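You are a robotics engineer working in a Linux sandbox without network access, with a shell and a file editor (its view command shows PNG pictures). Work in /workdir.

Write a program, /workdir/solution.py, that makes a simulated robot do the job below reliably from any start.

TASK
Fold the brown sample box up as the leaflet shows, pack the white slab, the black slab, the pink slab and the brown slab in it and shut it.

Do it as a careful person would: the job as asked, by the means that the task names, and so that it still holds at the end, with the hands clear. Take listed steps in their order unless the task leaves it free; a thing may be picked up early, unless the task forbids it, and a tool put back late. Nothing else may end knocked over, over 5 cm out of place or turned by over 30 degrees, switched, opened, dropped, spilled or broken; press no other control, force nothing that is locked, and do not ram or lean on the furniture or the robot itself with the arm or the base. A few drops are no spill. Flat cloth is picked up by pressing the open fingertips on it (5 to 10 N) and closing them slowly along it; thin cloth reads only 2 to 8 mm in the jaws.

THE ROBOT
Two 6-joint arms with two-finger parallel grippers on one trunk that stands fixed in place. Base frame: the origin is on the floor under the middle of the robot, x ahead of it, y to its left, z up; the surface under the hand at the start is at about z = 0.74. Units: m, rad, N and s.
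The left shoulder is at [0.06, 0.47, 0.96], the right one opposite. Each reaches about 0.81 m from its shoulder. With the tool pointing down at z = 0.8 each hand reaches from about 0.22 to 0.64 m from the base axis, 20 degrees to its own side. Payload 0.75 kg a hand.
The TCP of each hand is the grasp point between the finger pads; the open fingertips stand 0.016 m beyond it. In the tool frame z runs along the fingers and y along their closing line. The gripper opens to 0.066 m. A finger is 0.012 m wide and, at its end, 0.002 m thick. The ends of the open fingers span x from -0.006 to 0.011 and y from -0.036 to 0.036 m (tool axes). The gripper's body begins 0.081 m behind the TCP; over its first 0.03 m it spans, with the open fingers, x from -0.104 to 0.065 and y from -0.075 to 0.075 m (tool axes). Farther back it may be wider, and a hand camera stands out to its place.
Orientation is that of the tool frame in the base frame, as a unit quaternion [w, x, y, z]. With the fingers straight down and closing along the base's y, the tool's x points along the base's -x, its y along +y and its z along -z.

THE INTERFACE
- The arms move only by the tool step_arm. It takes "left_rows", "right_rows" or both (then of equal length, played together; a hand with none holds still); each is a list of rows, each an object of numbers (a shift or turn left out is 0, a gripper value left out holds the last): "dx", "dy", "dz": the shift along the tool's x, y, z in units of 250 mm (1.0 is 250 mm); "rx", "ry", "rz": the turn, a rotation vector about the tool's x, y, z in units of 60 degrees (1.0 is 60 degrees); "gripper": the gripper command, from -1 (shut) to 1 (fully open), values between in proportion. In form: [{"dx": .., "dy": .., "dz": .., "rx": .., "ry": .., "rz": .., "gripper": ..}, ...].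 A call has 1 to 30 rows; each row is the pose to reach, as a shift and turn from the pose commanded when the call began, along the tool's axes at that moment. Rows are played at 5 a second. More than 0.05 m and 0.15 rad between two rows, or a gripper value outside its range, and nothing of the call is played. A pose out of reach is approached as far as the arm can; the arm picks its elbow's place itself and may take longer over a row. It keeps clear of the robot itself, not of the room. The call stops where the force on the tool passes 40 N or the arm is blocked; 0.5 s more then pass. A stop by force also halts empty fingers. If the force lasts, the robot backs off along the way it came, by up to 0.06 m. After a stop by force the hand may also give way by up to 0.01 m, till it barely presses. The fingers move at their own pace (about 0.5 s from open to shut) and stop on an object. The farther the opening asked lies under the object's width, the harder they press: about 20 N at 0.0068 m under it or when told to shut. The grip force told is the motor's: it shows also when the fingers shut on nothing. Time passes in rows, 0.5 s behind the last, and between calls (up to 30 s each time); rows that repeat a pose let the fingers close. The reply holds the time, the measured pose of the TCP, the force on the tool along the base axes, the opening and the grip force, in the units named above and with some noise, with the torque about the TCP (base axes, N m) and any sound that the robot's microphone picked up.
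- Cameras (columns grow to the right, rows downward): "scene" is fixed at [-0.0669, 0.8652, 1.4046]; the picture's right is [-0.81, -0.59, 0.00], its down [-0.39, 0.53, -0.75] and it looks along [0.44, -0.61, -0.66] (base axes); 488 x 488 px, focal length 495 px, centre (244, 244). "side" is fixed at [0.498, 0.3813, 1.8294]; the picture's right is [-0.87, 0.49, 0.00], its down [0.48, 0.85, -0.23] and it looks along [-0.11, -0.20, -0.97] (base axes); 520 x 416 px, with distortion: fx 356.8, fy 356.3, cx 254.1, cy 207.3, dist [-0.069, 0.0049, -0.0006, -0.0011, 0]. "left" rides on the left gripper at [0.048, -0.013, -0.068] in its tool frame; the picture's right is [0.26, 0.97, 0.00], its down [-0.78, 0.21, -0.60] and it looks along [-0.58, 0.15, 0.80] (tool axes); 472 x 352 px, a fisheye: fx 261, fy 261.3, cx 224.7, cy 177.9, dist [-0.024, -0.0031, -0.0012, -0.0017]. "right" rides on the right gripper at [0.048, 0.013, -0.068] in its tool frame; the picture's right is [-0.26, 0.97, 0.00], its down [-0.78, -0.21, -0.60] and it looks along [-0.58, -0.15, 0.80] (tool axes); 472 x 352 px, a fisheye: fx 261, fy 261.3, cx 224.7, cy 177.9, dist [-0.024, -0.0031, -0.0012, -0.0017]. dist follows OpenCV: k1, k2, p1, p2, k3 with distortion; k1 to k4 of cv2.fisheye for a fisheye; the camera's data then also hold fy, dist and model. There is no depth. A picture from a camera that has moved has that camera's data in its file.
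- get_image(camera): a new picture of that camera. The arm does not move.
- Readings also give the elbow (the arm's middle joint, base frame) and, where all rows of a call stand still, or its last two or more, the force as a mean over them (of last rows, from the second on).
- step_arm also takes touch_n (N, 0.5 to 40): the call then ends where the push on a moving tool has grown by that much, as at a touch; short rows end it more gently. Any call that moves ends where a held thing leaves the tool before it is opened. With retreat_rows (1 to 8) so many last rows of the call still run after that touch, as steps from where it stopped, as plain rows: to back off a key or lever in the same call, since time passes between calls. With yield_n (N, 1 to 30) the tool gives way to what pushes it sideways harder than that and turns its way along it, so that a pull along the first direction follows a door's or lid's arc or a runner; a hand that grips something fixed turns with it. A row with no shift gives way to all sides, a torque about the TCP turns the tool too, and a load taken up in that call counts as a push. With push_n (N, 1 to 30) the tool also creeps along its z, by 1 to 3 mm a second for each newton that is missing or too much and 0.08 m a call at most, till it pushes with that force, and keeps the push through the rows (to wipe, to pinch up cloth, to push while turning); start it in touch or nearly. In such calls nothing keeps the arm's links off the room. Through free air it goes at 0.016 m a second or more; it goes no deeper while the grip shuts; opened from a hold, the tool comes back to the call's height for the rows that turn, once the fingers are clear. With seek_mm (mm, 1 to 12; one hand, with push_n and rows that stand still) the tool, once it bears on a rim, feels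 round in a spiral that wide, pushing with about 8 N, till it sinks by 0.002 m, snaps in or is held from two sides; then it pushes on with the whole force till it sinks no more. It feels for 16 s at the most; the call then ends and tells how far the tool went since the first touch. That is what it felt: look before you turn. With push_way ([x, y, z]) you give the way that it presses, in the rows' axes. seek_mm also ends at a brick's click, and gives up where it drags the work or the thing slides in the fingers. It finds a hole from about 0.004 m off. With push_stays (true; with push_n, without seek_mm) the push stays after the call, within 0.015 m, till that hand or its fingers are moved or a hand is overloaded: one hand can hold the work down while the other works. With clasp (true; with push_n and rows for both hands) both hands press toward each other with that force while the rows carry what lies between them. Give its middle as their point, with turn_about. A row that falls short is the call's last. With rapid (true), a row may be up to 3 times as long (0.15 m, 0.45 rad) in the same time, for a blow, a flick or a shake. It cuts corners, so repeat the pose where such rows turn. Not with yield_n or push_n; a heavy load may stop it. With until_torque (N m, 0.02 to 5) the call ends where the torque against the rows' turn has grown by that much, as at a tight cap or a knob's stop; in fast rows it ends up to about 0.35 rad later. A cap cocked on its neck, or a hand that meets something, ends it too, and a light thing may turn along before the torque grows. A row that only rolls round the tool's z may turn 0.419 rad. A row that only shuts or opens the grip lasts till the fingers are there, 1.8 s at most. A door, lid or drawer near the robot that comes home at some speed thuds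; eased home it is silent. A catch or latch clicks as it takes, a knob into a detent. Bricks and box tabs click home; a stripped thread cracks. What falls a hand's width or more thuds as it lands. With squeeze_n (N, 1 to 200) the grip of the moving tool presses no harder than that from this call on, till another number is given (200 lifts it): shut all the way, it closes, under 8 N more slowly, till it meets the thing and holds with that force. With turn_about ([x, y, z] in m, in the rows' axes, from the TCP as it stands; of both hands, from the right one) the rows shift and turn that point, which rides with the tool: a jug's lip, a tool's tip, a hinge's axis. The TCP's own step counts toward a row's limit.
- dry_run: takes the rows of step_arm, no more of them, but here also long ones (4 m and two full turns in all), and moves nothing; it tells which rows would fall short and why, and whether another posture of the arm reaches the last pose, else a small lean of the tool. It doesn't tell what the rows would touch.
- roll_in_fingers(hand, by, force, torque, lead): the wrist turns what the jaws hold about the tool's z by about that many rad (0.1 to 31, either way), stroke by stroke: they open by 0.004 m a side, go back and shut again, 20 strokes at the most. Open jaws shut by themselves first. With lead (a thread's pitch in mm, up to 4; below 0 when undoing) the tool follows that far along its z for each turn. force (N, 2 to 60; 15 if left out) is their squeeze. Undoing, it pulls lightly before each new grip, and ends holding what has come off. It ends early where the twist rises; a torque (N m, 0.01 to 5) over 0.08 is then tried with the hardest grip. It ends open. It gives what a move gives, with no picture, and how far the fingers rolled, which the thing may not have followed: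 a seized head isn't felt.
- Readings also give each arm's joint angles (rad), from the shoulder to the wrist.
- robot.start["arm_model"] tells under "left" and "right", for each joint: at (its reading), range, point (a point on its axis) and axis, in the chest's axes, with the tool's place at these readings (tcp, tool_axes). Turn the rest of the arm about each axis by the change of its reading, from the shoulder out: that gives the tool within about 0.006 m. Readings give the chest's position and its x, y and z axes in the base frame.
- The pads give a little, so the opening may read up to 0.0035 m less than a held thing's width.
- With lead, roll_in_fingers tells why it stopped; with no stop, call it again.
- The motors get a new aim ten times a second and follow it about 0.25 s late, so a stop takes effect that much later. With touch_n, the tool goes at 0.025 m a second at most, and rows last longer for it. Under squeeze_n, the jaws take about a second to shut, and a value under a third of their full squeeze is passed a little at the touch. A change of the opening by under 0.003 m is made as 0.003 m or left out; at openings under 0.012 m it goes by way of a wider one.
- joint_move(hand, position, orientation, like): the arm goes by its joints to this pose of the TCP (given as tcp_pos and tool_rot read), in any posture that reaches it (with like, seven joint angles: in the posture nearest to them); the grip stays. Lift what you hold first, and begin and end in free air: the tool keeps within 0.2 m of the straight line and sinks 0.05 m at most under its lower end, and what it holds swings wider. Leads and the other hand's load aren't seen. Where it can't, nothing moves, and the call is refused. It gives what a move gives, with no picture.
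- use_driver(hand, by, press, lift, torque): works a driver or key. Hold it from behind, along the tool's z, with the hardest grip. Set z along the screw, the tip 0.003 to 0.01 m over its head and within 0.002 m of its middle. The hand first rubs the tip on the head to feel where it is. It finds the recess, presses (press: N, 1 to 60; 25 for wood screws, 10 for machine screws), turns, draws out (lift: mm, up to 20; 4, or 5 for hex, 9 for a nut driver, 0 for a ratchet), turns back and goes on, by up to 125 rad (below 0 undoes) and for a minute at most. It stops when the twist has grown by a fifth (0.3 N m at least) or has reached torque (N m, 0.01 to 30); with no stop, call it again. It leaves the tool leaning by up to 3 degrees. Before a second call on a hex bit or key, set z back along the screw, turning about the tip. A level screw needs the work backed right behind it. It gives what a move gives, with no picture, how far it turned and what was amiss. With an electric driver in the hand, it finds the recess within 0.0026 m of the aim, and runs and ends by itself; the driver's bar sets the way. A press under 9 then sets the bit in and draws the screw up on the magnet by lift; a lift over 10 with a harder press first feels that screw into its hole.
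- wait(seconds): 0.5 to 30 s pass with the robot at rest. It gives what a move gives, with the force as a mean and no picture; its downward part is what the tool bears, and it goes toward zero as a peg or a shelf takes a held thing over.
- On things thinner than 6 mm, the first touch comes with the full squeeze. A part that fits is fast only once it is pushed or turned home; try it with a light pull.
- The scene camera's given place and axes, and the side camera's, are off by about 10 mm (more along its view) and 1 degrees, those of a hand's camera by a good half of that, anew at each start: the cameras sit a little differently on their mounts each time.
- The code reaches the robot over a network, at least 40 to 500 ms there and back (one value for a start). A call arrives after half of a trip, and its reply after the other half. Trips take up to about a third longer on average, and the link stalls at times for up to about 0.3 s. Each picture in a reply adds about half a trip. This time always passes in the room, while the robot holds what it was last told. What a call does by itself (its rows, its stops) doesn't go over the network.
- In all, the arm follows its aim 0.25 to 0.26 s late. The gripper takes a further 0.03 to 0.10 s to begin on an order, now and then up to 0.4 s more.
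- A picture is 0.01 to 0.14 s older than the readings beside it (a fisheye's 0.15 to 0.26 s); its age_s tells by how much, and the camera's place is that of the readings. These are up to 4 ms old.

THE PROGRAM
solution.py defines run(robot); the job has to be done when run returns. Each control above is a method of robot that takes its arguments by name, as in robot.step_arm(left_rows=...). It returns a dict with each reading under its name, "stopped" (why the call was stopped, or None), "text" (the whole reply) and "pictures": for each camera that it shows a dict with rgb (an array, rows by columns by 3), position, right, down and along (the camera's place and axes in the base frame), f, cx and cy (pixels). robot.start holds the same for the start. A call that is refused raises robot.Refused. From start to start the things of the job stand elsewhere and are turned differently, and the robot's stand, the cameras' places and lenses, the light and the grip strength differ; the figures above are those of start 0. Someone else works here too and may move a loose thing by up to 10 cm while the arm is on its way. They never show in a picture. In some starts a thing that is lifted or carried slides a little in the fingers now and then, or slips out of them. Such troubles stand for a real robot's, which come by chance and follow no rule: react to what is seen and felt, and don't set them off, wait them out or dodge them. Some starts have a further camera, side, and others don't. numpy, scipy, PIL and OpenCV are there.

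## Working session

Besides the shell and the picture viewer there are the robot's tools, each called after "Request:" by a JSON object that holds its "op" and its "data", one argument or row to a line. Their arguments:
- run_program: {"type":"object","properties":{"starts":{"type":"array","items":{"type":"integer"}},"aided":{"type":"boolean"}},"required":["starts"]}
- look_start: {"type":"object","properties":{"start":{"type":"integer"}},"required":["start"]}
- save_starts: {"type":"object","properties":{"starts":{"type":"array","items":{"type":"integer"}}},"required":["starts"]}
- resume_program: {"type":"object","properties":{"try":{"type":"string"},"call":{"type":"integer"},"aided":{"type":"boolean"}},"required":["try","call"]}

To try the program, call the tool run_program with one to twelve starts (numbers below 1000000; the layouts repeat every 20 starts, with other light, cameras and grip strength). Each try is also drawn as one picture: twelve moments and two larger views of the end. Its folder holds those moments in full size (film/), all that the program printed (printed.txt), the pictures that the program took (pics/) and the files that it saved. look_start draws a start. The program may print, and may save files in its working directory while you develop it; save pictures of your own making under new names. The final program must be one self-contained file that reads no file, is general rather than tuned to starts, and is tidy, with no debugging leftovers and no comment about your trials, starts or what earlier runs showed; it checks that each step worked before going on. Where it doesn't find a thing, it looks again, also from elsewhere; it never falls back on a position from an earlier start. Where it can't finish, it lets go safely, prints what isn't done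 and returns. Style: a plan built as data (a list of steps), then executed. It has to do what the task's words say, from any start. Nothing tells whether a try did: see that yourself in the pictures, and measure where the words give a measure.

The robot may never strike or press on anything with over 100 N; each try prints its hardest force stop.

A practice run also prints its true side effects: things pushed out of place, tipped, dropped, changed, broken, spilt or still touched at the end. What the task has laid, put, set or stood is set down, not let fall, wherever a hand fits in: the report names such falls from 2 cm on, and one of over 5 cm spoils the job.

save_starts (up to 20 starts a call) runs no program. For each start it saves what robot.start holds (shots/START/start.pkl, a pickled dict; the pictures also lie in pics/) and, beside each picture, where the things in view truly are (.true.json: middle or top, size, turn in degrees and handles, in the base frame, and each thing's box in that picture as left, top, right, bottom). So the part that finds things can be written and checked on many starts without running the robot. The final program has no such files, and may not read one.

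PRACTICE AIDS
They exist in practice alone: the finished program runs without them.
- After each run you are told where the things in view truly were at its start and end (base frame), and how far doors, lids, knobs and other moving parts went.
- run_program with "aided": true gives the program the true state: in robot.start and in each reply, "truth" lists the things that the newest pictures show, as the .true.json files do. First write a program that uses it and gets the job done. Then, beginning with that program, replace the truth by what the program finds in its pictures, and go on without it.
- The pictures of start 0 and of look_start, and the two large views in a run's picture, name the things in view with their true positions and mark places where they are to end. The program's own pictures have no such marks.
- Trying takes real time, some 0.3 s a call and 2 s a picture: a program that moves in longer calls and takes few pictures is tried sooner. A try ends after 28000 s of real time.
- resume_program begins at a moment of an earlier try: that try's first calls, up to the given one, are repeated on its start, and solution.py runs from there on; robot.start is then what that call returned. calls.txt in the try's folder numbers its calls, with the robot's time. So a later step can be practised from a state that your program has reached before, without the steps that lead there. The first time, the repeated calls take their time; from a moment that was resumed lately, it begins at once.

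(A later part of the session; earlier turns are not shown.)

```bash
cd /workdir/src; cat c_box.py d_vision.py
```

```text
# ---------------------------------------------------------------- the blank

CARD = 0.003


def both(half):
    return half + [(-x, y) for x, y in half[::-1]]


def build_panels():
    """name: (parent, a point of its crease, the way out from the crease, outline), all in the flat blank."""
    panels = {
        "base": (None, (0, 0), (0, 1), both([(.0915, -.0965), (.0915, .0965)])),
        "front": ("base", (0, -.0965), (0, -1), both([(.0915, -.1476), (.0915, -.0965)])),
        "rim": ("front", (0, -.1476), (0, -1), both([(.088, -.1544), (.088, -.1476)])),
        "inner": ("rim", (0, -.1544), (0, -1), both([(.085, -.2035), (.0865, -.1544)])),
        "back": ("base", (0, .0965), (0, 1), both([(.088, .0965), (.088, .147)])),
        "lid": ("back", (0, .147), (0, 1), both([(.0868, .147), (.0868, .3295)])),
        "flap": ("lid", (0, .3295), (0, 1), both([(.082, .3295), (.070, .373)])),
    }
    for mark, s in (("+", 1), ("-", -1)):
        def mine(outline, t=1):
            return [(s * x, t * y) for x, y in outline][::s * t]
        panels["side" + mark] = ("base", (s * .0915, 0), (s, 0),
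                                 mine([(.0915, -.0933), (.1418, -.0933), (.1418, .0933), (.0915, .0933)]))
        for name, t in (("front ear", -1), ("back ear", 1)):
            panels[name + mark] = ("side" + mark, (s * .117, t * .0933), (0, t),
                                   mine([(.095, .0933), (.140, .0933), (.140, .135), (.130, .152), (.095, .152)], t))
        panels["wing" + mark] = ("lid", (s * .0868, .24), (s, 0),
                                 mine([(.0868, .153), (.106, .162), (.120, .178), (.130, .200), (.130, .3075),
                                       (.0868, .3245)]))
    return panels


PANELS = build_panels()
NAMES = list(PANELS)
CREASES = NAMES[1:]
# The creases that the tabs of the inner wall lock.
LOCKED = {"front": 90, "rim": 76, "inner": 103, "side+": 89, "side-": 89, "front ear+": 90, "front ear-": 90}


def fold(place, angles):
    """For each panel (R, t) that takes a point of the flat blank's middle plane to where it is now."""
    frames = {"base": (Rz(place[2]), np.array([place[0], place[1], TABLE + CARD / 2]))}
    for name in CREASES:
        parent, point, out, _ = PANELS[name]
        turn = Rx(angles[name] * out[1]) if out[1] else Ry(-angles[name] * out[0])
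        R, t = frames[parent]
        frames[name] = (R @ turn, t + R @ (flat(point) - turn @ flat(point)))
    return frames


class Shape:
    """The box at a place (x, y, turn) with its creases at given angles. Its own Y points to the lid."""

    def __init__(self, place, angles):
        self.place, self.angles = np.array(place, float), dict(angles)
        self.frames = fold(place, {name: math.radians(angle) for name, angle in angles.items()})

    def changed(self, angles=(), place=None):
        return Shape(self.place if place is None else place, {**self.angles, **dict(angles)})

    def may_give(self, name):
        """Whether a crease can shift by itself: it is not locked, and its panel does not lie flat on the table."""
        if name in LOCKED and self.angles["front"] > 80 or name == "base":
            return False
        return self.angles[name] > 5 or self.may_give(PANELS[name][0])

    def way(self, X, Y, Z=0.0):
        return Rz(self.place[2]) @ np.array([X, Y, Z], float)

    def point(self, X, Y, Z=0.0):
        return flat(self.place, TABLE) + self.way(X, Y, Z)

    def own(self, point):
        """A point's X and Y."""
        return (flat(point) - flat(self.place)) @ Rz(self.place[2])[:, :2]

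    def on(self, name, spot):
        R, t = self.frames[name]
        return R @ flat(spot) + t

    def crease(self, name):
        """A point of the crease, and the axis that folds it further."""
        parent, point, out, _ = PANELS[name]
        return self.on(parent, point), self.frames[parent][0] @ np.cross(flat(out), EZ)


def edge_marks(spacing=0.007):
    """Points along all cuts and creases: place, direction, panel, and whether it is on a crease."""
    def on_crease(name, a, b):
        _, point, out, _ = PANELS[name]
        return all(abs(np.dot(np.subtract(c, point), out)) < 1e-4 for c in (a, b))

    marks = []
    for index, (name, (parent, _, _, outline)) in enumerate(PANELS.items()):
        for a, b in zip(outline, outline[1:] + outline[:1]):
            if any(PANELS[child][0] == name and on_crease(child, a, b) for child in CREASES):
                continue
            count = int(math.dist(a, b) / spacing)
            for i in range(count):
                marks.append((flat(a) + (flat(b) - flat(a)) * (i + 0.5) / count, unit(flat(b) - flat(a)), index,
                              parent is not None and on_crease(name, a, b)))
    return [np.array(column) for column in zip(*marks)]


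MARK, MARK_ALONG, MARK_PANEL, MARK_CREASE = edge_marks()


def carry(frames, points, directions=False):
    R, t = (np.array(part)[MARK_PANEL] for part in zip(*(frames[name] for name in NAMES)))
    return np.einsum("nij,nj->ni", R, points) + (0 if directions else t)


def first_hit(frames, eye, points):
    """How far along the way from the eye to each point (1 at the point) a panel comes first."""
    nearest = np.full(len(points), np.inf)
    for name, (R, t) in frames.items():
        start, way = (eye - t) @ R, (points - eye) @ R
        share = -start[2] / np.where(np.abs(way[:, 2]) < 1e-9, 1e-9, way[:, 2])
        spot = start[:2] + way[:, :2] * share[:, None]
        corners = np.array(PANELS[name][3])
        side, off = np.roll(corners, -1, 0) - corners, spot[:, None] - corners
        inside = np.all(side[:, 0] * off[..., 1] - side[:, 1] * off[..., 0] >= 0, axis=1) & (share > 0)
        nearest = np.where(inside, np.minimum(nearest, share), nearest)
    return nearest


# ---------------------------------------------------------------- the slabs
# A slab's place is (x, y, turn of its short side, height of its foot).

SLAB_SIZE, BOARD = np.array([0.050, 0.070, 0.020]), 0.749
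# A slab's tints against the table's; the weights of the first two that set it apart from what it lies on;
# and its bed in the box.
Slab = namedtuple("Slab", "look apart bed")
SLABS = {"white": Slab((-0.11, -0.22, 0.25, 0.03), (4.8, -7.2), (0.036, 0.043)),
         "black": Slab((-0.11, -0.25, -1.0, 0.005), (4.0, -6.0), (-0.036, 0.043)),
         "pink": Slab((0.08, -0.18, -0.03, 0.03), (3.2, -4.4), (0.036, -0.037)),
         "brown": Slab((0.2, 0.02, -0.48, 0.005), (5.0, -3.0), (-0.036, -0.037))}
LOOK_SPREAD = (0.07, 0.11, 0.35, 0.015)


def slab_marks():
    """Points along the twelve edges, and the normals of the two faces that meet at each."""
    marks = []
    for axis, s, t in product(range(3), (-1, 1), (-1, 1)):
        along, a, b = np.roll(np.eye(3), -axis, 0)
        count = round(SLAB_SIZE[axis] / 0.006)
        for share in (np.arange(count) + 1) / (count + 1) - 0.5:
            marks.append(((along * share + (s * a + t * b + EZ) / 2) * SLAB_SIZE, (s * a, t * b)))
    return [np.array(column) for column in zip(*marks)]


SLAB_MARK, SLAB_FACES = slab_marks()


def on_slab(place, points):
    return points @ Rz(place[2]).T + flat(place, place[3])


# ---------------------------------------------------------------- pictures

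def sample(image, uv):
    flat_uv = uv.reshape(len(uv), -1, 2).astype(np.float32)
    return cv2.remap(image, flat_uv[..., 0], flat_uv[..., 1], cv2.INTER_LINEAR).reshape(uv.shape[:-1])


def tints(rgb):
    """Red over green, green over blue and brightness, as logarithms."""
    return np.log(rgb + 4) @ np.float32([[1, 0, 1 / 3], [-1, 1, 1 / 3], [0, -1, 1 / 3]])


def normals(along, outward):
    n = np.stack([along[:, 1], -along[:, 0]], 1) / (np.linalg.norm(along, axis=1)[:, None] + 1e-9)
    return n * np.where(np.sum(n * outward, 1) < 0, -1, 1)[:, None]


class View:
    """A picture with its lens, the joint readings of its arm, and the features that tell card from wood."""

    def __init__(self, name, picture, joints=None, gap=OPEN):
        self.name, self.lens, self.joints, self.gap = name, picture, joints, gap
        u, _, vt = np.linalg.svd(np.array([picture["right"], picture["down"], picture["along"]], float).T)
        self.told = (np.array(picture["position"], float), u @ vt)
        self.wobble = np.zeros(6)
        self.rgb = cv2.GaussianBlur(picture["rgb"].astype(np.float32), (0, 0), 0.7)
        self.log = np.log(self.rgb + 4)
        self.red = self.log @ np.float32([1, -1.3, 0.3])
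        self.light = self.log.mean(2)
        warmth = cv2.GaussianBlur(self.log[..., 0] - self.log[..., 2], (0, 0), 1)
        self.warm = (warmth > 0.45 * np.percentile(warmth, 75)).astype(np.float32)
        self.wood = np.median(tints(self.rgb[(self.warm > 0) & (self.light > np.percentile(self.light, 55))]), 0)

    def free(self, mount):
        """1 where the picture is not hidden by the fingers."""
        free = np.ones(self.light.shape, np.float32)
        for s in (-1, 1) if mount else ():
            points = np.array([(TIP_X + a * (0.006 + 0.33 * d), s * (self.gap / 2 + b * (0.003 + 0.35 * d)), TIP - d)
                               for d in np.arange(-0.001, 0.075, 0.005) for a in (-1, 1) for b in (-0.1, 1)])
            cv2.fillConvexPoly(free, cv2.convexHull(self.project(mount, points).astype(np.int32)), 0)
        return cv2.erode(free, np.ones((5, 5)))

    def pixels(self, q):
        """Where points given in the camera's own axes show."""
        lens, (x, y, z) = self.lens, np.moveaxis(q, -1, 0)
        if lens.get("model") == "fisheye":
            r = np.hypot(x, y) + 1e-12
            angle = np.arctan2(r, z)
            gain = angle * np.polyval(np.r_[1, lens["dist"][:4]][::-1], np.minimum(angle, 1.3) ** 2) / r
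            u, v = x * gain, y * gain
        else:
            u, v = x / np.maximum(z, 0.01), y / np.maximum(z, 0.01)
            if lens.get("dist") is not None:
                k1, k2, p1, p2, k3 = lens["dist"]
                r2 = np.minimum(u * u + v * v, 2)
                gain = 1 + r2 * (k1 + r2 * (k2 + r2 * k3))
                u, v = (u * gain + 2 * p1 * u * v + p2 * (r2 + 2 * u * u),
                        v * gain + p1 * (r2 + 2 * v * v) + 2 * p2 * u * v)
        return np.stack([lens["f"] * u + lens["cx"], lens.get("fy", lens["f"]) * v + lens["cy"]], -1)

    def project(self, camera, points):
        return self.pixels((points - camera[0]) @ camera[1])


def finger_outline():
    """Points, directions and outward ways of the open fingers' outline, in the tool's axes."""
    rows = []
    for s in (-1, 1):
        rows += [([x, s * .033, TIP], [1, 0, 0], [0, -s, 0]) for x in (.0003, .0027, .0052)]
        for d in np.arange(.003, .036, .003):
            rows.append(([-.0021 - .31 * d, s * (.033 + .07 * d), TIP - d], [-.31, s * .07, -1], [-1, -s, 0]))
            rows.append(([.0076 + .235 * d, s * (.0356 + .325 * d), TIP - d], [.235, s * .325, -1], [1, 0, 0]))
    return [np.array(column, float) for column in zip(*rows)]


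def find_mount(view):
    """The hand camera's place and axes on the tool, from the open fingers in its picture, and how well they fit."""
    (points, along, outward), (p, R) = finger_outline(), fk(view.name, view.joints)
    place, axes = told = (R.T @ (view.told[0] - p), R.T @ view.told[1])
    image = view.rgb[..., 0].copy()
    uv = view.project(told, points)
    n = normals(view.project(told, points + along * .001) - uv, view.project(told, points + outward * .001) - uv)
    steps = np.arange(-.0165, .0166, .0015)
    shifts = np.array(np.meshgrid(steps, steps, steps * 1.3)).reshape(3, -1).T
    uv = view.project(told, points[None] - shifts[:, None])
    place = place + shifts[np.clip(sample(image, uv + 3 * n) - sample(image, uv - 3 * n), -20, 40).sum(1).argmax()]
    for reach in (5, 3, 2):
        uv, d = view.project((place, axes), points), np.arange(-reach - 4, reach + 4.1, .25)
        rise = gaussian_filter1d(sample(image, uv[:, None] + d[:, None] * n[:, None]), 3, axis=1, order=1)[:, 16:-16]
        found, weight = uv + d[16:-16][rise.argmax(1)][:, None] * n, np.clip(rise.max(1) / 2 - .3, 0, 1)
        fit = least_squares(lambda t: np.sum((view.project((t, axes), points) - found) * n, 1) * weight, place,
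                            loss="soft_l1", f_scale=0.5, x_scale=0.01)
        place = fit.x
    return place, axes, float(np.mean(weight * (np.abs(fit.fun) < 1)))


OUTLINE, CREASE, STEP = range(3)
ARM_SPREAD = np.array([.035, .015, .015, .045, .035, .04, .008, .008, .005])
LENS_SPREAD = np.array([.015] * 3 + [.015] * 3)
# How far the pictures bear a model out: the weight of the evidence, and the share of its edges that are found.
Fit = namedtuple("Fit", "score share")
WOBBLE = {True: np.array([.0012] * 3 + [.006] * 3), False: np.array([.0005] * 3 + [.0005] * 3)}


class World:
    """What is known: the errors of arms and fixed cameras, the box's place, and the angle of each crease."""

    def __init__(self):
        self.x = {"box": np.zeros(3), "left": np.zeros(9), "right": np.zeros(9), "scene": np.zeros(6),
                  "side": np.zeros(6), **{name: np.zeros(1) for name in CREASES}}
        self.mount = {}

    def learn_mount(self, views):
        places, axes, _ = zip(*sorted(map(find_mount, views), key=lambda mount: -mount[2])[:3])
        self.mount[views[0].name] = (np.median(places, 0), axes[0])

    @property
    def box(self):
        return Shape(self.x["box"], {name: math.degrees(self.x[name][0]) for name in CREASES})

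    @box.setter
    def box(self, shape):
        self.x.update({name: np.radians([angle]) for name, angle in shape.angles.items()}, box=shape.place.copy())

    def frames(self, x=None):
        x = x or self.x
        return fold(x["box"], {name: float(x[name][0]) for name in CREASES})

    def camera(self, view, x=None, wobble=None):
        error = (x or self.x)[view.name]
        if view.name in HANDS:
            p, R = fk(view.name, view.joints + error[:6])
            t, R = p + error[6:] + R @ self.mount[view.name][0], R @ self.mount[view.name][1]
        else:
            t, R = view.told[0] + error[:3], rot(error[3:]) @ view.told[1]
        wobble = view.wobble if wobble is None else wobble
        return t + wobble[:3], rot(wobble[3:]) @ R

    def edges(self, view, x=None):
        """The model's edges as the view should show them: points in the blank, pixels, and their kind."""
        frames, camera = self.frames(x), self.camera(view, x)
        middle, along = carry(frames, MARK), carry(frames, MARK_ALONG, True)
        face = carry(frames, np.tile(EZ, (len(MARK), 1)), True)
        out, sight = np.cross(along, face), middle - camera[0]
        far = np.linalg.norm(sight, axis=1)
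        across = np.cross(along, sight)
        across *= (np.sign(np.sum(across * out, 1)) / np.linalg.norm(across, axis=1))[:, None]
        lift = np.where(MARK_CREASE, -np.sign(np.sum(face * sight, 1)), np.sign(np.sum(face * across, 1)))
        points = middle + face * (lift * CARD / 2)[:, None]
        seen = first_hit(frames, camera[0], middle) * far > far - 0.005
        beyond, before = (first_hit(frames, camera[0], points + s * across * 0.005) for s in (1, -1))
        free = np.isinf(beyond) != np.isinf(before)
        across = np.where((free & np.isinf(before))[:, None], -across, across)
        bent = np.array([0] + [abs((x or self.x)[name][0]) for name in CREASES])[MARK_PANEL] > 0.35
        kind = np.where(free, OUTLINE, np.where(MARK_CREASE & ~bent, CREASE, STEP))
        slit = ~free & ~MARK_CREASE & (np.abs(np.minimum(beyond, 9) - np.minimum(before, 8)) * far < 0.012)
        uv = view.project(camera, points)
        run = view.project(camera, points + along * .003) - view.project(camera, points - along * .003)
        n = normals(run, view.project(camera, points + across * .002) - uv)
        inside = np.all((uv > 3) & (uv < np.array(view.red.shape[::-1]) - 4), axis=1)
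        local = MARK + EZ * (lift * CARD / 2)[:, None]
        return SimpleNamespace(use=seen & ~slit & inside, points=points, across=across, uv=uv, run=run, n=n, kind=kind,
                               points_at=lambda x: carry(self.frames(x), local))

    def slab_edges(self, view, name):
        """The slab's outline as the view should show it."""
        camera, place = self.camera(view), self.x[name]
        points = on_slab(place, SLAB_MARK)
        facing = np.einsum("nij,nj->ni", SLAB_FACES @ Rz(place[2]).T, camera[0] - points) > 0
        uv = view.project(camera, points)
        run = view.project(camera, on_slab(place, SLAB_MARK + 0.005 * np.cross(*SLAB_FACES.swapaxes(0, 1)))) - uv
        return SimpleNamespace(use=facing[:, 0] != facing[:, 1], uv=uv, run=run, n=normals(run, uv - uv.mean(0)),
                               kind=np.full(len(uv), OUTLINE), points_at=lambda x: on_slab(x[name], SLAB_MARK))

    def match(self, view, thing, reach):
        """Looks across each of the thing's edges, up to `reach` pixels, for the place that looks most like it."""
        edges = self.edges(view) if thing == "box" else self.slab_edges(view, thing)
        d = np.arange(-reach - 4, reach + 4.1, 0.5)
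        line = edges.uv[:, None] + d[:, None] * edges.n[:, None]
        run = edges.run * np.maximum(1, 4 / (np.linalg.norm(edges.run, axis=1) + 1e-6))[:, None]

        def profile(image):
            return sum(sample(image, line + a * run[:, None]) for a in (-.6, -.3, 0, .3, .6)) / 5

        if thing == "box":
            light, kind, visible = profile(view.light), edges.kind[:, None], view.warm
            outline = -gaussian_filter1d(profile(view.red), 3, axis=1, order=1) / 0.0035
            crease = gaussian_filter1d(light, 3, axis=1, order=2) / 0.003
            step = np.abs(gaussian_filter1d(light, 2.5, axis=1, order=1)) / 0.015
            answer = np.where(kind == OUTLINE, outline, np.where(kind == CREASE, crease, step))
        else:
            stone = np.clip(profile((tints(view.rgb) - view.wood)[..., :2] @ np.float32(SLABS[thing].apart)), 0, 1)
            answer = -gaussian_filter1d(stone, 3, axis=1, order=1) / 0.04
            visible = view.free(self.mount.get(view.name))
        clear = (minimum_filter1d(profile(visible), 15, axis=1) > 0.95) & edges.use[:, None]
        d, answer = d[8:-8], (answer * clear)[:, 8:-8]
        best = np.argmax(np.minimum(answer, 1.5 + 0.1 * answer) * np.exp(-0.5 * (d / reach) ** 2), 1)
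        edges.weight = np.clip(answer[np.arange(len(best)), best] - 0.3, 0, 1) * (
            (edges.kind == OUTLINE) | (reach <= 6))
        edges.found, edges.clear = edges.uv + d[best][:, None] * edges.n, clear[:, clear.shape[1] // 2]
        edges.view, edges.hangs_on = view, [view.name, thing] + CREASES * (thing == "box")
        return edges

    def misses(self, edges, x=None, wobble=None):
        uv = edges.view.project(self.camera(edges.view, x, wobble), edges.points_at(x or self.x))
        return np.sum((uv - edges.found) * edges.n, 1)

    def fit(self, views, priors, reaches=(12, 8, 5, 3, 2)):
        """Fits the named unknowns (name: (mean, spread)) to the edges in the views."""
        things = [name for name in priors if name in SLABS] or ["box"]
        slots = [(name, i) for name in priors for i in range(len(self.x[name]))]
        mean = np.concatenate([np.broadcast_to(m, len(self.x[name])) for name, (m, _) in priors.items()])
        firm = np.concatenate([np.broadcast_to(s, len(self.x[name])) for name, (_, s) in priors.items()]
                              + [WOBBLE[view.name in HANDS] for view in views]) ** -2.0
        for reach in reaches:
            matches = [self.match(view, thing, reach) for view in views for thing in things]
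            for _ in range(2):
                H, g = np.diag(firm), firm * np.concatenate(
                    [np.concatenate([self.x[name] for name in priors]) - mean] + [view.wobble for view in views])
                for edges in matches:
                    miss = self.misses(edges)
                    J = np.zeros((len(miss), len(firm)))
                    for j, (name, i) in enumerate(slots):
                        if name in edges.hangs_on:
                            x = dict(self.x, **{name: self.x[name] + 1e-5 * np.eye(len(self.x[name]))[i]})
                            J[:, j] = (self.misses(edges, x) - miss) / 1e-5
                    for i in range(6):
                        J[:, len(slots) + 6 * views.index(edges.view) + i] = (self.misses(
                            edges, wobble=edges.view.wobble + 1e-5 * np.eye(6)[i]) - miss) / 1e-5
                    weight = edges.weight / (1 + (miss / max(1, reach / 3)) ** 2) / max(1, reach / 4)
                    H, g = H + J.T @ (J * weight[:, None]), g + J.T @ (weight * miss)
                move = -np.linalg.solve(H, g)
                for j, (name, i) in enumerate(slots):
                    self.x[name] = self.x[name] + move[j] * np.eye(len(self.x[name]))[i]
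                for k, view in enumerate(views):
                    view.wobble = view.wobble + move[len(slots) + 6 * k:][:6]
        return self.tally(matches)

    def tally(self, matches, within=1.5):
        good = sum(np.sum((edges.weight > 0.2) & (np.abs(self.misses(edges)) < within)) for edges in matches)
        seen = sum(np.sum(edges.clear) for edges in matches)
        return Fit(good - 1.3 * (seen - good), good / max(30, seen))

    def settle(self, views, guesses, loose):
        """Finds the box's shape, starting from the guesses, of which the first is the likeliest. The loose creases
        may be far from any of them."""
        def refined(shape, reaches):
            self.box = shape
            for view in views:
                view.wobble = np.zeros(6)
            priors = {name: (self.x[name].copy(), 0.15 if name in loose else 0.04)
                      for name in CREASES if name in loose or shape.may_give(name)}
            return self.fit(views, dict(priors, box=(shape.place, (0.01, 0.01, 0.05))), reaches), self.box

        def evidence(shape):
            self.box = shape
            return self.tally([self.match(view, "box", 3) for view in views], 2.5).score

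        def best(first, *others):
            other = max(others, key=lambda result: result[0], default=first)
            return other if other[0].score > first[0].score + 4 * len(views) else first

        shape = swung = refined(best(*(refined(guess, (16, 10, 6, 3, 2)) for guess in guesses))[1], (3, 2))[1]
        for name in loose:
            swung = max((swung.changed({name: angle}) for angle in np.arange(0, 106, 3.0)), key=evidence)
        fit, self.box = best(refined(shape, (3, 2)), refined(swung, (6, 3, 2)))
        return fit

    def spot_slab(self, view, name, middle, span, foot=BOARD):
        """How well the best place within `span` of a point fits the slab's colour and size, and that place."""
        cell, camera = 0.002, self.camera(view)
        steps = np.arange(-span - 0.05, span + 0.05, cell)
        grid = np.dstack(np.meshgrid(middle[0] + steps, middle[1] + steps, [foot + SLAB_SIZE[2]])).astype(float)
        uv = view.project(camera, grid).astype(np.float32)
        top = cv2.remap(cv2.GaussianBlur(view.rgb, (0, 0), 1), uv[..., 0], uv[..., 1], cv2.INTER_LINEAR)
        free = sample(view.free(self.mount.get(view.name)), uv) * ((grid - camera[0]) @ camera[1][:, 2] > 0)
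        tint, light = tints(cv2.GaussianBlur(top, (0, 0), 2)) - view.wood, tints(top)[..., 2]
        grain = np.abs(light - cv2.GaussianBlur(light, (0, 0), 1.5))
        speckle = cv2.medianBlur(np.uint8(grain.clip(0, 1) * 255), 7) / 255
        look = np.dstack([tint, np.minimum(speckle, 0.03)])
        alike = np.exp(-0.5 * np.sum(((look - SLABS[name].look) / LOOK_SPREAD) ** 2, 2)) * free
        stone = np.clip(tint[..., :2] @ SLABS[name].apart, 0, 1) * free
        spots, best = np.dstack(np.meshgrid(*[np.arange(-30, 31) * cell] * 2)), (-1, None)
        for yaw in np.radians(np.arange(0, 180, 7.5)):
            beyond = np.max(np.abs(spots @ Rz(yaw)[:2, :2]) - SLAB_SIZE[:2] / 2, 2)
            inside, ring = beyond < -0.002, (beyond > 0.004) & (beyond < 0.016)
            score = (cv2.filter2D(alike, -1, inside / inside.sum())
                     - cv2.filter2D(np.maximum(alike, stone), -1, ring / ring.sum()))[25:-25, 25:-25]
            row, column = np.unravel_index(score.argmax(), score.shape)
            if score[row, column] > best[0]:
                best = (score[row, column], np.r_[grid[row + 25, column + 25, :2], yaw, foot])
        return best

    def sweep(self, views, places, width=0.008):
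        """How well the box's outline, as it is folded now, fits each of the places (x, y, turn)."""
        total, here = np.zeros(len(places)), self.x["box"]
        for view in views:
            edges, camera = self.edges(view), self.camera(view)
            pick = np.flatnonzero((edges.kind == OUTLINE) & (edges.use | (view.name not in HANDS)))[::2]
            if not len(pick):
                continue
            blur = width * view.lens["f"] / np.linalg.norm(camera[0] - [here[0], here[1], TABLE]) / 2
            warm = cv2.GaussianBlur(view.warm, (0, 0), blur)
            red = cv2.GaussianBlur(view.red * view.warm, (0, 0), blur) / (warm + 1e-3)
            pairs = np.concatenate([edges.points[pick] + s * width * edges.across[pick] for s in (-1, 1)])
            pairs = pairs - flat(here)
            for turn in np.unique(places[:, 2]):
                rows = np.flatnonzero(places[:, 2] == turn)
                uv = view.project(camera, (pairs @ Rz(turn - here[2]).T)[None] + (places[rows] * [1, 1, 0])[:, None])
                (a, b), (wa, wb) = np.split(sample(red, uv), 2, 1), np.split(sample(warm, uv) > 0.7, 2, 1)
                total[rows] += np.sum(np.clip((a - b) / 0.03, -1, 1) * wa * wb - 0.1 * ~wa, 1)
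        return total

    def search(self, views, middle, span, turn_span, step=0.008, turn_step=0.05):
        shifts = np.arange(-span, span + 1e-6, step)
        places = middle + np.array(np.meshgrid(shifts, shifts, np.arange(-turn_span, turn_span + 1e-6, turn_step))
                                   ).reshape(3, -1).T
        self.x["box"] = np.array(middle, float)
        scores = self.sweep(views, places, step)
        self.x["box"] = places[scores.argmax()]
        return scores.max()
```

```bash
cd /workdir/src; cat f_scripts.py
```

```text
# ---------------------------------------------------------------- scripts: the moves of each step
# A script takes the box as it stands, s (1 or -1: which way round the tool is), and the place to leave the box at.
# It returns its moves and the box as it should be afterwards.

CARD_HELD, EAR_HELD, WALL_HELD, SLAB_HELD = (0.0008, 0.006), (0.035, 0.05), (0.005, 0.016), (0.044, 0.054)
SIDE_PLACE = {-1: (0.412, 0.33, 0.0), 1: (0.37, 0.33, 0.0)}
EAR_PLACE = {-1: (0.43, 0.34, 0.0), 1: (0.37, 0.33, 0.0)}
FRONT_PLACE = (0.36, 0.35, -0.05)
LID_PLACE = {-1: (0.425, 0.23, -0.02), 1: (0.385, 0.23, 0.0)}
PACK_PLACE = (0.375, 0.25, 0.0)
RELAY = (0.287, 0.075)


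def named(panel, sx):
    return panel + ("+" if sx > 0 else "-")


def sprung(angle):
    """What is left of a fold when the card has sprung back."""
    return 0.55 * (angle - 11)


def tool(z, y):
    return np.array([np.cross(y, z), y, z]).T


def at(tip, R, gap, finger=0, press=0.0):
    """The pose that puts the tip of a finger (1 or -1), or the middle between the tips (0), at a point."""
    return Pose(tip - R @ np.array([TIP_X, finger * gap / 2, TIP]), R, gap, press)


def before(pose, distance):
    return pose._replace(p=pose.p - pose.R[:, 2] * distance, press=0.0)


def raised(pose, height):
    return pose._replace(p=pose.p + EZ * height)


def arc(pose, crease, start, end, press=0.0):
    point, axis = crease
    turns = [turn(axis, a) for a in np.linspace(start, end, math.ceil(abs(end - start) / 5 + 1e-6) + 1)[1:]]
    return [Pose(point + M @ (pose.p - point), M @ pose.R, pose.gap, press) for M in turns]


def on_panel(box, s, name, spot, way):
    """The shut jaws on a panel's faces; the tips' spot and the fingers' way are given in the flat blank."""
    R = box.frames[name][0]
    return at(box.on(name, spot), tool(R @ unit(flat(way)), s * R[:, 2]), 0.0)


def pinch(pose, gap, distance, holds=CARD_HELD):
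    opened = pose._replace(gap=gap)
    return [Move([before(opened, distance), opened], step=0.01), Move([pose] * 3, holds=holds)]


def held(path, holds=CARD_HELD):
    return Move(path, holds=holds)


def carried(pose, box, place):
    M = Rz(place[2] - box.place[2])
    return pose._replace(p=flat(place) + M @ (pose.p - flat(box.place)), R=M @ pose.R, press=0.0)


def release(pose, gap, distance):
    opened = pose._replace(gap=gap, press=0.0)
    return Move([opened, opened, before(opened, distance)])


def leave_at(place, box, moves, gap, distance=0.04):
    """The moves, then the box slid to its place and let go."""
    there = carried(moves[-1].path[-1], box, place)
    return moves + [Move([there], step=0.012, turn=0.05, holds=moves[-1].holds), release(there, gap, distance)]


def drag_blank(box, s, place):
    """Slides the box along under the open fingertips."""
    pose = at(box.point(0, 0.03, CARD), tool(-EZ, s * box.way(0, 1)), OPEN)
    there = carried(pose, box, place)
    return [Move([before(pose, 0.03), pose, pose._replace(press=5)], step=0.006),
            Move([there._replace(press=5)], step=0.012, turn=0.05),
            Move([there, before(there, 0.03)])], box.changed(place=place)


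def drag_by_side(box, s, place, sx):
    grip = on_panel(box, s, named("side", sx), (sx * 0.122, 0), (-sx, 0))
    return leave_at(place, box, pinch(grip, 0.025, 0.04), 0.02), box.changed(place=place)


def lift_side(box, s, place, sx):
    """Takes a back ear between the slit and its outer edge, and rolls the side up off the table."""
    side, gap = named("side", sx), 0.054
    seat = at(box.point(sx * (0.0932 + gap / 2), 0.122), tool(-EZ, s * box.way(sx, 0)), gap)
    roll = arc(seat._replace(gap=0.0), box.crease(side), 0, 50)
    roll = [raised(pose, 0.006 * (i + 1) / len(roll)) for i, pose in enumerate(roll)]
    loose = roll[-1]._replace(p=roll[-1].p + roll[-1].R[:, 1] * s * 0.003)
    return [Move([seat, seat._replace(press=6)], step=0.004),
            Move([seat._replace(gap=0.0, press=6)] * 2, squeeze=15, holds=EAR_HELD),
            Move(roll, squeeze=15, holds=EAR_HELD),
            release(loose, 0.05, 0.04)], box.changed({side: sprung(52)})


def scoop(box, s, name, width, slope, depth, lean=0, slack=0.006):
    """The moves that close the jaws round a slanting panel's edge, so that it rises to the slope of the fingers."""
    hinge, axis = box.crease(name)
    out = box.frames[PANELS[name][0]][0] @ flat(PANELS[name][2])
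    up = turn(axis, slope) @ out
    under = np.cross(up, axis)
    R = turn(under, lean) @ tool(-up, s * under)

    def closing(angle, lowest, slack=0.0):
        edge, slant = hinge + turn(axis, angle) @ out * width, math.radians(slope - angle)
        deep = min(depth, ((hinge + turn(axis, lowest) @ out * width)[2] - TABLE - 0.005) / up[2])
        gap = min(OPEN, deep * abs(math.tan(slant)) + CARD / math.cos(slant) + 2 * slack)
        return at(edge - up * deep + under * (slack + CARD / 2 * math.cos(slant)), R, gap, s)

    now = min(box.angles[name], slope)
    middle, start = max(now, slope - 30), closing(now, now, slack)
    path = [closing(angle, now) for angle in np.linspace(now, middle, 4)]
    path += [closing(angle, middle) for angle in np.linspace(middle, slope, 4)]
    return [Move([before(start, depth + 0.015), start], step=0.01),
            Move(path + [path[-1]._replace(gap=0.0)] * 2, step=0.008, holds=CARD_HELD)]


def fold_side(box, s, place, sx, lean):
    """Stands the lifted side up between the jaws, brings the box to its place and overfolds the side. Each time
    that it is overfolded it springs back a little less."""
    side, upright, moved = named("side", sx), 85, box.changed(place=SIDE_PLACE[sx])
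    approach, closing = scoop(box, s, side, 0.0503, upright, 0.022, lean)
    grip, crease = carried(closing.path[-1], box, moved.place), moved.crease(side)
    cycle = arc(grip, crease, 78 - upright, 143 - upright, 3) + arc(grip, crease, 143 - upright, 78 - upright)
    moves = [approach, closing._replace(holds=(CARD_HELD[0], 0.009)),
             Move([grip], step=0.012, turn=0.05, holds=CARD_HELD)] + [held(cycle)] * 3
    return leave_at(place, moved, moves, 0.03), box.changed({side: 78}, place)


def fold_ear(box, s, place, sx, sy):
    """A front ear is left springy, so that it will stay against the front wall while that is curled over it."""
    ear, most = (named("back ear", sx), 163) if sy > 0 else (named("front ear", sx), 148)
    grip, crease, now = on_panel(box, s, ear, (sx * 0.125, sy * 0.138), (-sx, 0)), box.crease(ear), box.angles[ear]
    moves = pinch(grip, 0.025, 0.03) + [held(arc(grip, crease, 0, most - now)),
                                        held(arc(grip, crease, most - now, sprung(most) + 6 - now))]
    return leave_at(place, box, moves, 0.02), box.changed({ear: sprung(most)}, place)


def lift_front(box, s, place, sx):
    """Tips the box forward over the front crease by a front ear, so that the table lifts the front wall."""
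    ear, crease = named("front ear", sx), box.crease("front")
    grip = on_panel(box, s, ear, (sx * 0.110, -0.122), box.frames[ear][0].T @ -EZ)
    moves = pinch(grip, 0.025, 0.04) + [held(arc(grip, crease, 0, -55, 5)), held(arc(grip, crease, -55, 0))]
    return leave_at(place, box, moves, 0.02), box.changed({"front": sprung(53)}, place)


def raise_front(box, s, place):
    """Takes the lifted front wall from its free end and folds it up against the ears."""
    slope, crease = 42, box.crease("front")
    moves = scoop(box, s, "front", 0.107, slope, 0.064)
    grip = moves[-1].path[-1]
    moves += [held(arc(grip, crease, 0, 97 - slope, 2)), held(arc(grip, crease, 97 - slope, 46 - slope))]
    return leave_at(place, box, moves, 0.02, 0.07), box.changed({"front": 44}, place)


def on_inner_wall(box, s, angles, along, lean, gap, finger=0, press=0.0):
    """The tips, or one tip, `along` the inner wall with front wall, wall top and inner wall at these angles."""
    shape = box.changed(zip(("front", "rim", "inner"), angles))
    R = shape.frames["inner"][0]
    tip = shape.on("inner", (0, PANELS["inner"][1][1] - along)) - R[:, 2] * abs(finger) * CARD / 2
    return at(tip, turn(box.way(-1, 0), lean) @ tool(-EZ, s * box.way(0, -1)), gap, s * finger, press)


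def curled(box, s, start, end, along, press=0.0):
    return [on_inner_wall(box, s, angles, along, sum(angles) - 90, 0.0, 0, press)
            for angles in np.linspace(start, end, 9)[1:]]


def front_angles(box):
    return [box.angles[name] for name in ("front", "rim", "inner")]


def fold_rim(box, s, place):
    """Grips across the inner wall's crease, so that only the wall top's crease can bend, and curls it over."""
    along, now = -0.0045, front_angles(box)
    grip = on_inner_wall(box, s, now, along, sum(now) - 90, 0.0)
    keys = [now, (65, 30, 0), (70, 92, 0), (48, 46, 2)]
    moves = pinch(grip, 0.02, 0.065) + [held(curled(box, s, a, b, along, press))
                                        for a, b, press in zip(keys, keys[1:], (6, 6, 0))]
    return moves + [release(moves[-1].path[-1], 0.02, 0.065)], box.changed({"front": 46, "rim": 37, "inner": 0})


def fold_inner_wall(box, s, place):
    """Curls the wall over the ears, changes from the outer finger to the inner one while holding it down,
    and squeezes the inner wall against the front wall, lifting its tabs over the floor."""
    now, near, far = front_angles(box), 0.020, 0.033
    on_wall = partial(on_inner_wall, box, s)

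    def astride(height, lean, gap, press=0.0):
        R = turn(box.way(-1, 0), lean) @ tool(-EZ, s * box.way(0, -1))
        return at(box.point(0, -0.098, height), R, gap, s, press)

    def squeezing(*poses):
        return Move([pose._replace(gap=0.0) for pose in poses], step=0.003, turn=0.04)

    grip = on_wall(now, near, sum(now) - 90, 0.0)
    return pinch(grip, 0.024, 0.045) + [
        held(curled(box, s, now, (85, 68, 10), near)),
        Move([on_wall((85, 72, 9), near, 70, 0.014, 1, 4)] * 2),
        Move([on_wall((88, 79, 10), near, 35, 0.030, 1, 6), on_wall((90, 86, 11), near, -15, 0.036, 1, 8)],
             in_step=True),
        Move([on_wall((90, 86, 11), near, -15, 0.013, 1, 8)], step=0.0018, in_step=True),
        Move([on_wall((90, 86, 11), near, 7, 0.013, 1, 8), on_wall((90, 87, 13), far, 20, 0.013, -1, 7)]),
        Move([on_wall((90, 87, 13), far, 20, 0.058, -1, 7)], step=0.0018, in_step=True),
        Move([on_wall((90, 88, 28), far, 3, 0.050, -1, 8), on_wall((90, 88, 36), far, 0, 0.042, -1, 8),
              on_wall((90, 88, 52), far, 0, 0.032, -1, 8)], step=0.003, in_step=True),
        Move([astride(0.028, 0, 0.028), astride(0.016, 0, 0.026)], step=0.003, turn=0.04),
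        squeezing(astride(0.016, 0, 0.022), astride(0.017, -6, 0.02), astride(0.017, -9, 0.014)),
        squeezing(astride(0.016, 0, 0.010, 5), astride(0.016, 8, 0.010, 8)),
        squeezing(astride(0.018, 0, 0.010))._replace(holds=WALL_HELD),
        release(astride(0.018, 0, 0.010), 0.04, 0.05),
    ], box.changed(LOCKED)


def press_rim(box, s, place):
    """Presses the wall top with both fingertips till the tabs click into their slots."""
    pose = at(box.point(0, -0.0925, 0.055), tool(-EZ, s * box.way(1, 0)), OPEN)
    return [Move([before(pose, 0.02), pose], step=0.01),
            Move([pose._replace(press=10)] * 2), Move([pose._replace(press=21)] * 2),
            Move([pose, before(pose, 0.03)])], box.changed({"rim": 90, "inner": 90})


def raise_back(box, s, place):
    """Tips the box backward over the back crease by its front wall, with the crease just off the table."""
    grip, crease = at(box.point(0, -0.093, 0.018), tool(-EZ, s * box.way(0, -1)), 0.0), box.crease("back")
    tipping = [raised(pose, 0.004) for pose in arc(grip, crease, 0, -90)]
    stages = [tipping[:9], tipping[8:11], tipping[10:13], tipping[12:], tipping[::-1] + [grip]]
    moves = pinch(grip, 0.035, 0.05, WALL_HELD) + [held(stage + stage[-1:], WALL_HELD) for stage in stages]
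    return leave_at(place, box, moves, 0.04, 0.05), box.changed({**LOCKED, "back": 23}, place)


def raise_wing(box, s, place, sx):
    wing = named("wing", sx)
    grip = on_panel(box, s, wing, (sx * 0.110, 0.290), (-sx * 0.05, -1))
    crease, now = box.crease(wing), box.angles[wing]
    moves = pinch(grip, 0.035, 0.04) + [held(arc(grip, crease, 0, 95 - now)),
                                        held(arc(grip, crease, 95 - now, 46 - now))]
    return moves + [release(moves[-1].path[-1], 0.025, 0.04)], box.changed({wing: 44})


def overfold(box, s, place, sx):
    """Lays the lid on the table and folds a wing as far as the jaws can. Then the jaws open and the hand rises
    upright, while the outer fingertip presses the wing flat."""
    wing, depth = named("wing", sx), 0.014
    slope = max(78, box.angles[wing])

    def pose(lift, angle, hand, gap=0.0, press=0.0):
        shape = box.changed({"back": box.angles["back"] * lift, "lid": box.angles["lid"] * lift, wing: angle})
        R = shape.frames[wing][0]
        tip = shape.on(wing, (sx * (0.130 - depth), 0.24)) - R[:, 2] * bool(gap) * CARD / 2
        R = turn(shape.crease(wing)[1], hand - angle) @ tool(-sx * R[:, 0], -s * R[:, 2])
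        return at(tip, R, gap, s * bool(gap), press)

    moves = scoop(box, s, wing, 0.0432, slope, depth, slack=0.011) + [
        held([pose(1 - k, angle, angle) for k, angle in np.linspace((0, slope), (1, 90), 7)[1:]]),
        held([pose(0, angle, angle, 0.0, 3) for angle in np.linspace(90, 145, 12)[1:]]),
        Move([pose(0, 158, 141, 0.012, 9)], step=0.004, in_step=True),
        Move([pose(0, 163, 115, 0.018, 9)], step=0.004, in_step=True),
        Move([pose(0, 170, 92, 0.028, 9)], step=0.004, in_step=True),
        Move([pose(0, 180, 92, 0.028, 10)] * 2, step=0.004),
        Move([pose(0, angle, 92, 0.028, press) for angle, press in ((165, 6), (145, 4), (125, 2), (105, 1))], step=0.006),
        held([pose(0, 92, 92)] * 3),
        held([pose(k, 92, 92) for k in np.linspace(0, 1, 6)[1:]])]
    return leave_at(place, box, moves, 0.03), box.changed({wing: 91}, place)


def raise_flap(box, s, place):
    """Folds the flap no farther than square: its spring is what will keep the lid shut."""
    slope, crease = 30, box.crease("flap")
    moves = scoop(box, s, "flap", 0.0432, slope, 0.02, slack=0.012)
    grip = moves[-1].path[-1]
    moves += [held(arc(grip, crease, 0, 102 - slope)), held(arc(grip, crease, 102 - slope, 58 - slope))]
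    return leave_at(place, box, moves, 0.03), box.changed({"flap": 52}, place)


def shut_lid(box, s, place):
    """The rear finger pushes the lid over, the front finger tucks the flap in, and the lid is pressed home."""
    side, (back, lid, flap) = box.way(1, 0), (box.angles[name] for name in ("back", "lid", "flap"))

    def pushing(back, lid, lean=0, gap=OPEN, press=0.0, behind=0.0):
        corner = box.changed({"back": back, "lid": lid}).crease("flap")[0]
        tip = corner + turn(side, max(90, back + lid)) @ box.way(0, -0.020, -CARD / 2 - behind)
        return at(tip, turn(side, lean) @ tool(-EZ, s * box.way(0, 1)), gap, s, press)

    def tucking(lid, flap, down):
        span = turn(side, 88 + lid) @ (box.way(0, 0.020, CARD / 2) + turn(side, flap) @ box.way(0, down, -CARD / 2))
        return pushing(88, lid, math.degrees(math.atan2(-span[2], span @ box.way(0, -1))), np.linalg.norm(span))

    start, home = pushing(back, lid, behind=0.012), pushing(88, 92, 0, 0.05)
    return [Move([before(start, 0.07), start], step=0.015),
            Move([pushing(angle, lid) for angle in np.linspace(back, 88, 10)], step=0.015),
            Move([pushing(88, angle) for angle in np.linspace(lid, 72, 12)], step=0.015),
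            Move([tucking(72, flap - 10, 0.031)], step=0.005),
            Move([tucking(72, flap, 0.031), tucking(72, 75, 0.031)], step=0.003, turn=0.04, in_step=True),
            Move([tucking(73, 102, 0.031)], step=0.003, turn=0.04, in_step=True),
            Move([tucking(78, 102, 0.028)], step=0.003, turn=0.04, in_step=True),
            Move([tucking(82, 99, 0.021)], step=0.003, in_step=True),
            Move([pushing(88, 84, 20, 0.04), pushing(88, 86, 0, 0.05)], step=0.004, in_step=True),
            Move([home._replace(press=6), home._replace(press=10), home._replace(press=10)], step=0.004),
            Move([home, raised(home, 0.02)], step=0.005),
            Move([raised(home, 0.21)._replace(gap=OPEN)])], box.changed({"back": 86, "lid": 94, "flap": 86})


def across_slab(place, s, lean, roll):
    """The shut jaws across a slab's short side, leaning about its short and its long axis."""
    short, long, _ = Rz(place[2]).T
    R = turn(short, lean) @ turn(long, roll) @ tool(-EZ, s * short)
    return at(flat(place, place[3] + 0.0105 + abs(roll) / 3000) + R[:, 2] * 0.005, R, 0.0)


def take_slab(place, clear, s, lean, roll):
    """Grips a slab and lifts its foot to the height `clear`."""
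    grip = across_slab(place, s, lean, roll)
    return pinch(grip, OPEN, 0.065, SLAB_HELD) + [Move([raised(grip, clear - place[3])], step=0.012, holds=SLAB_HELD)]


def set_slab(goal, clear, s, lean, roll):
    """Carries the slab over to the goal and sets it down there."""
    down = across_slab(goal, s, lean, roll)
    return [Move([raised(down, clear - goal[3])], step=0.02, holds=SLAB_HELD),
            Move([raised(down, 0.008), down._replace(press=2), down._replace(press=2)], step=0.008, holds=SLAB_HELD),
            release(down, 0.06, 0.065)]
```

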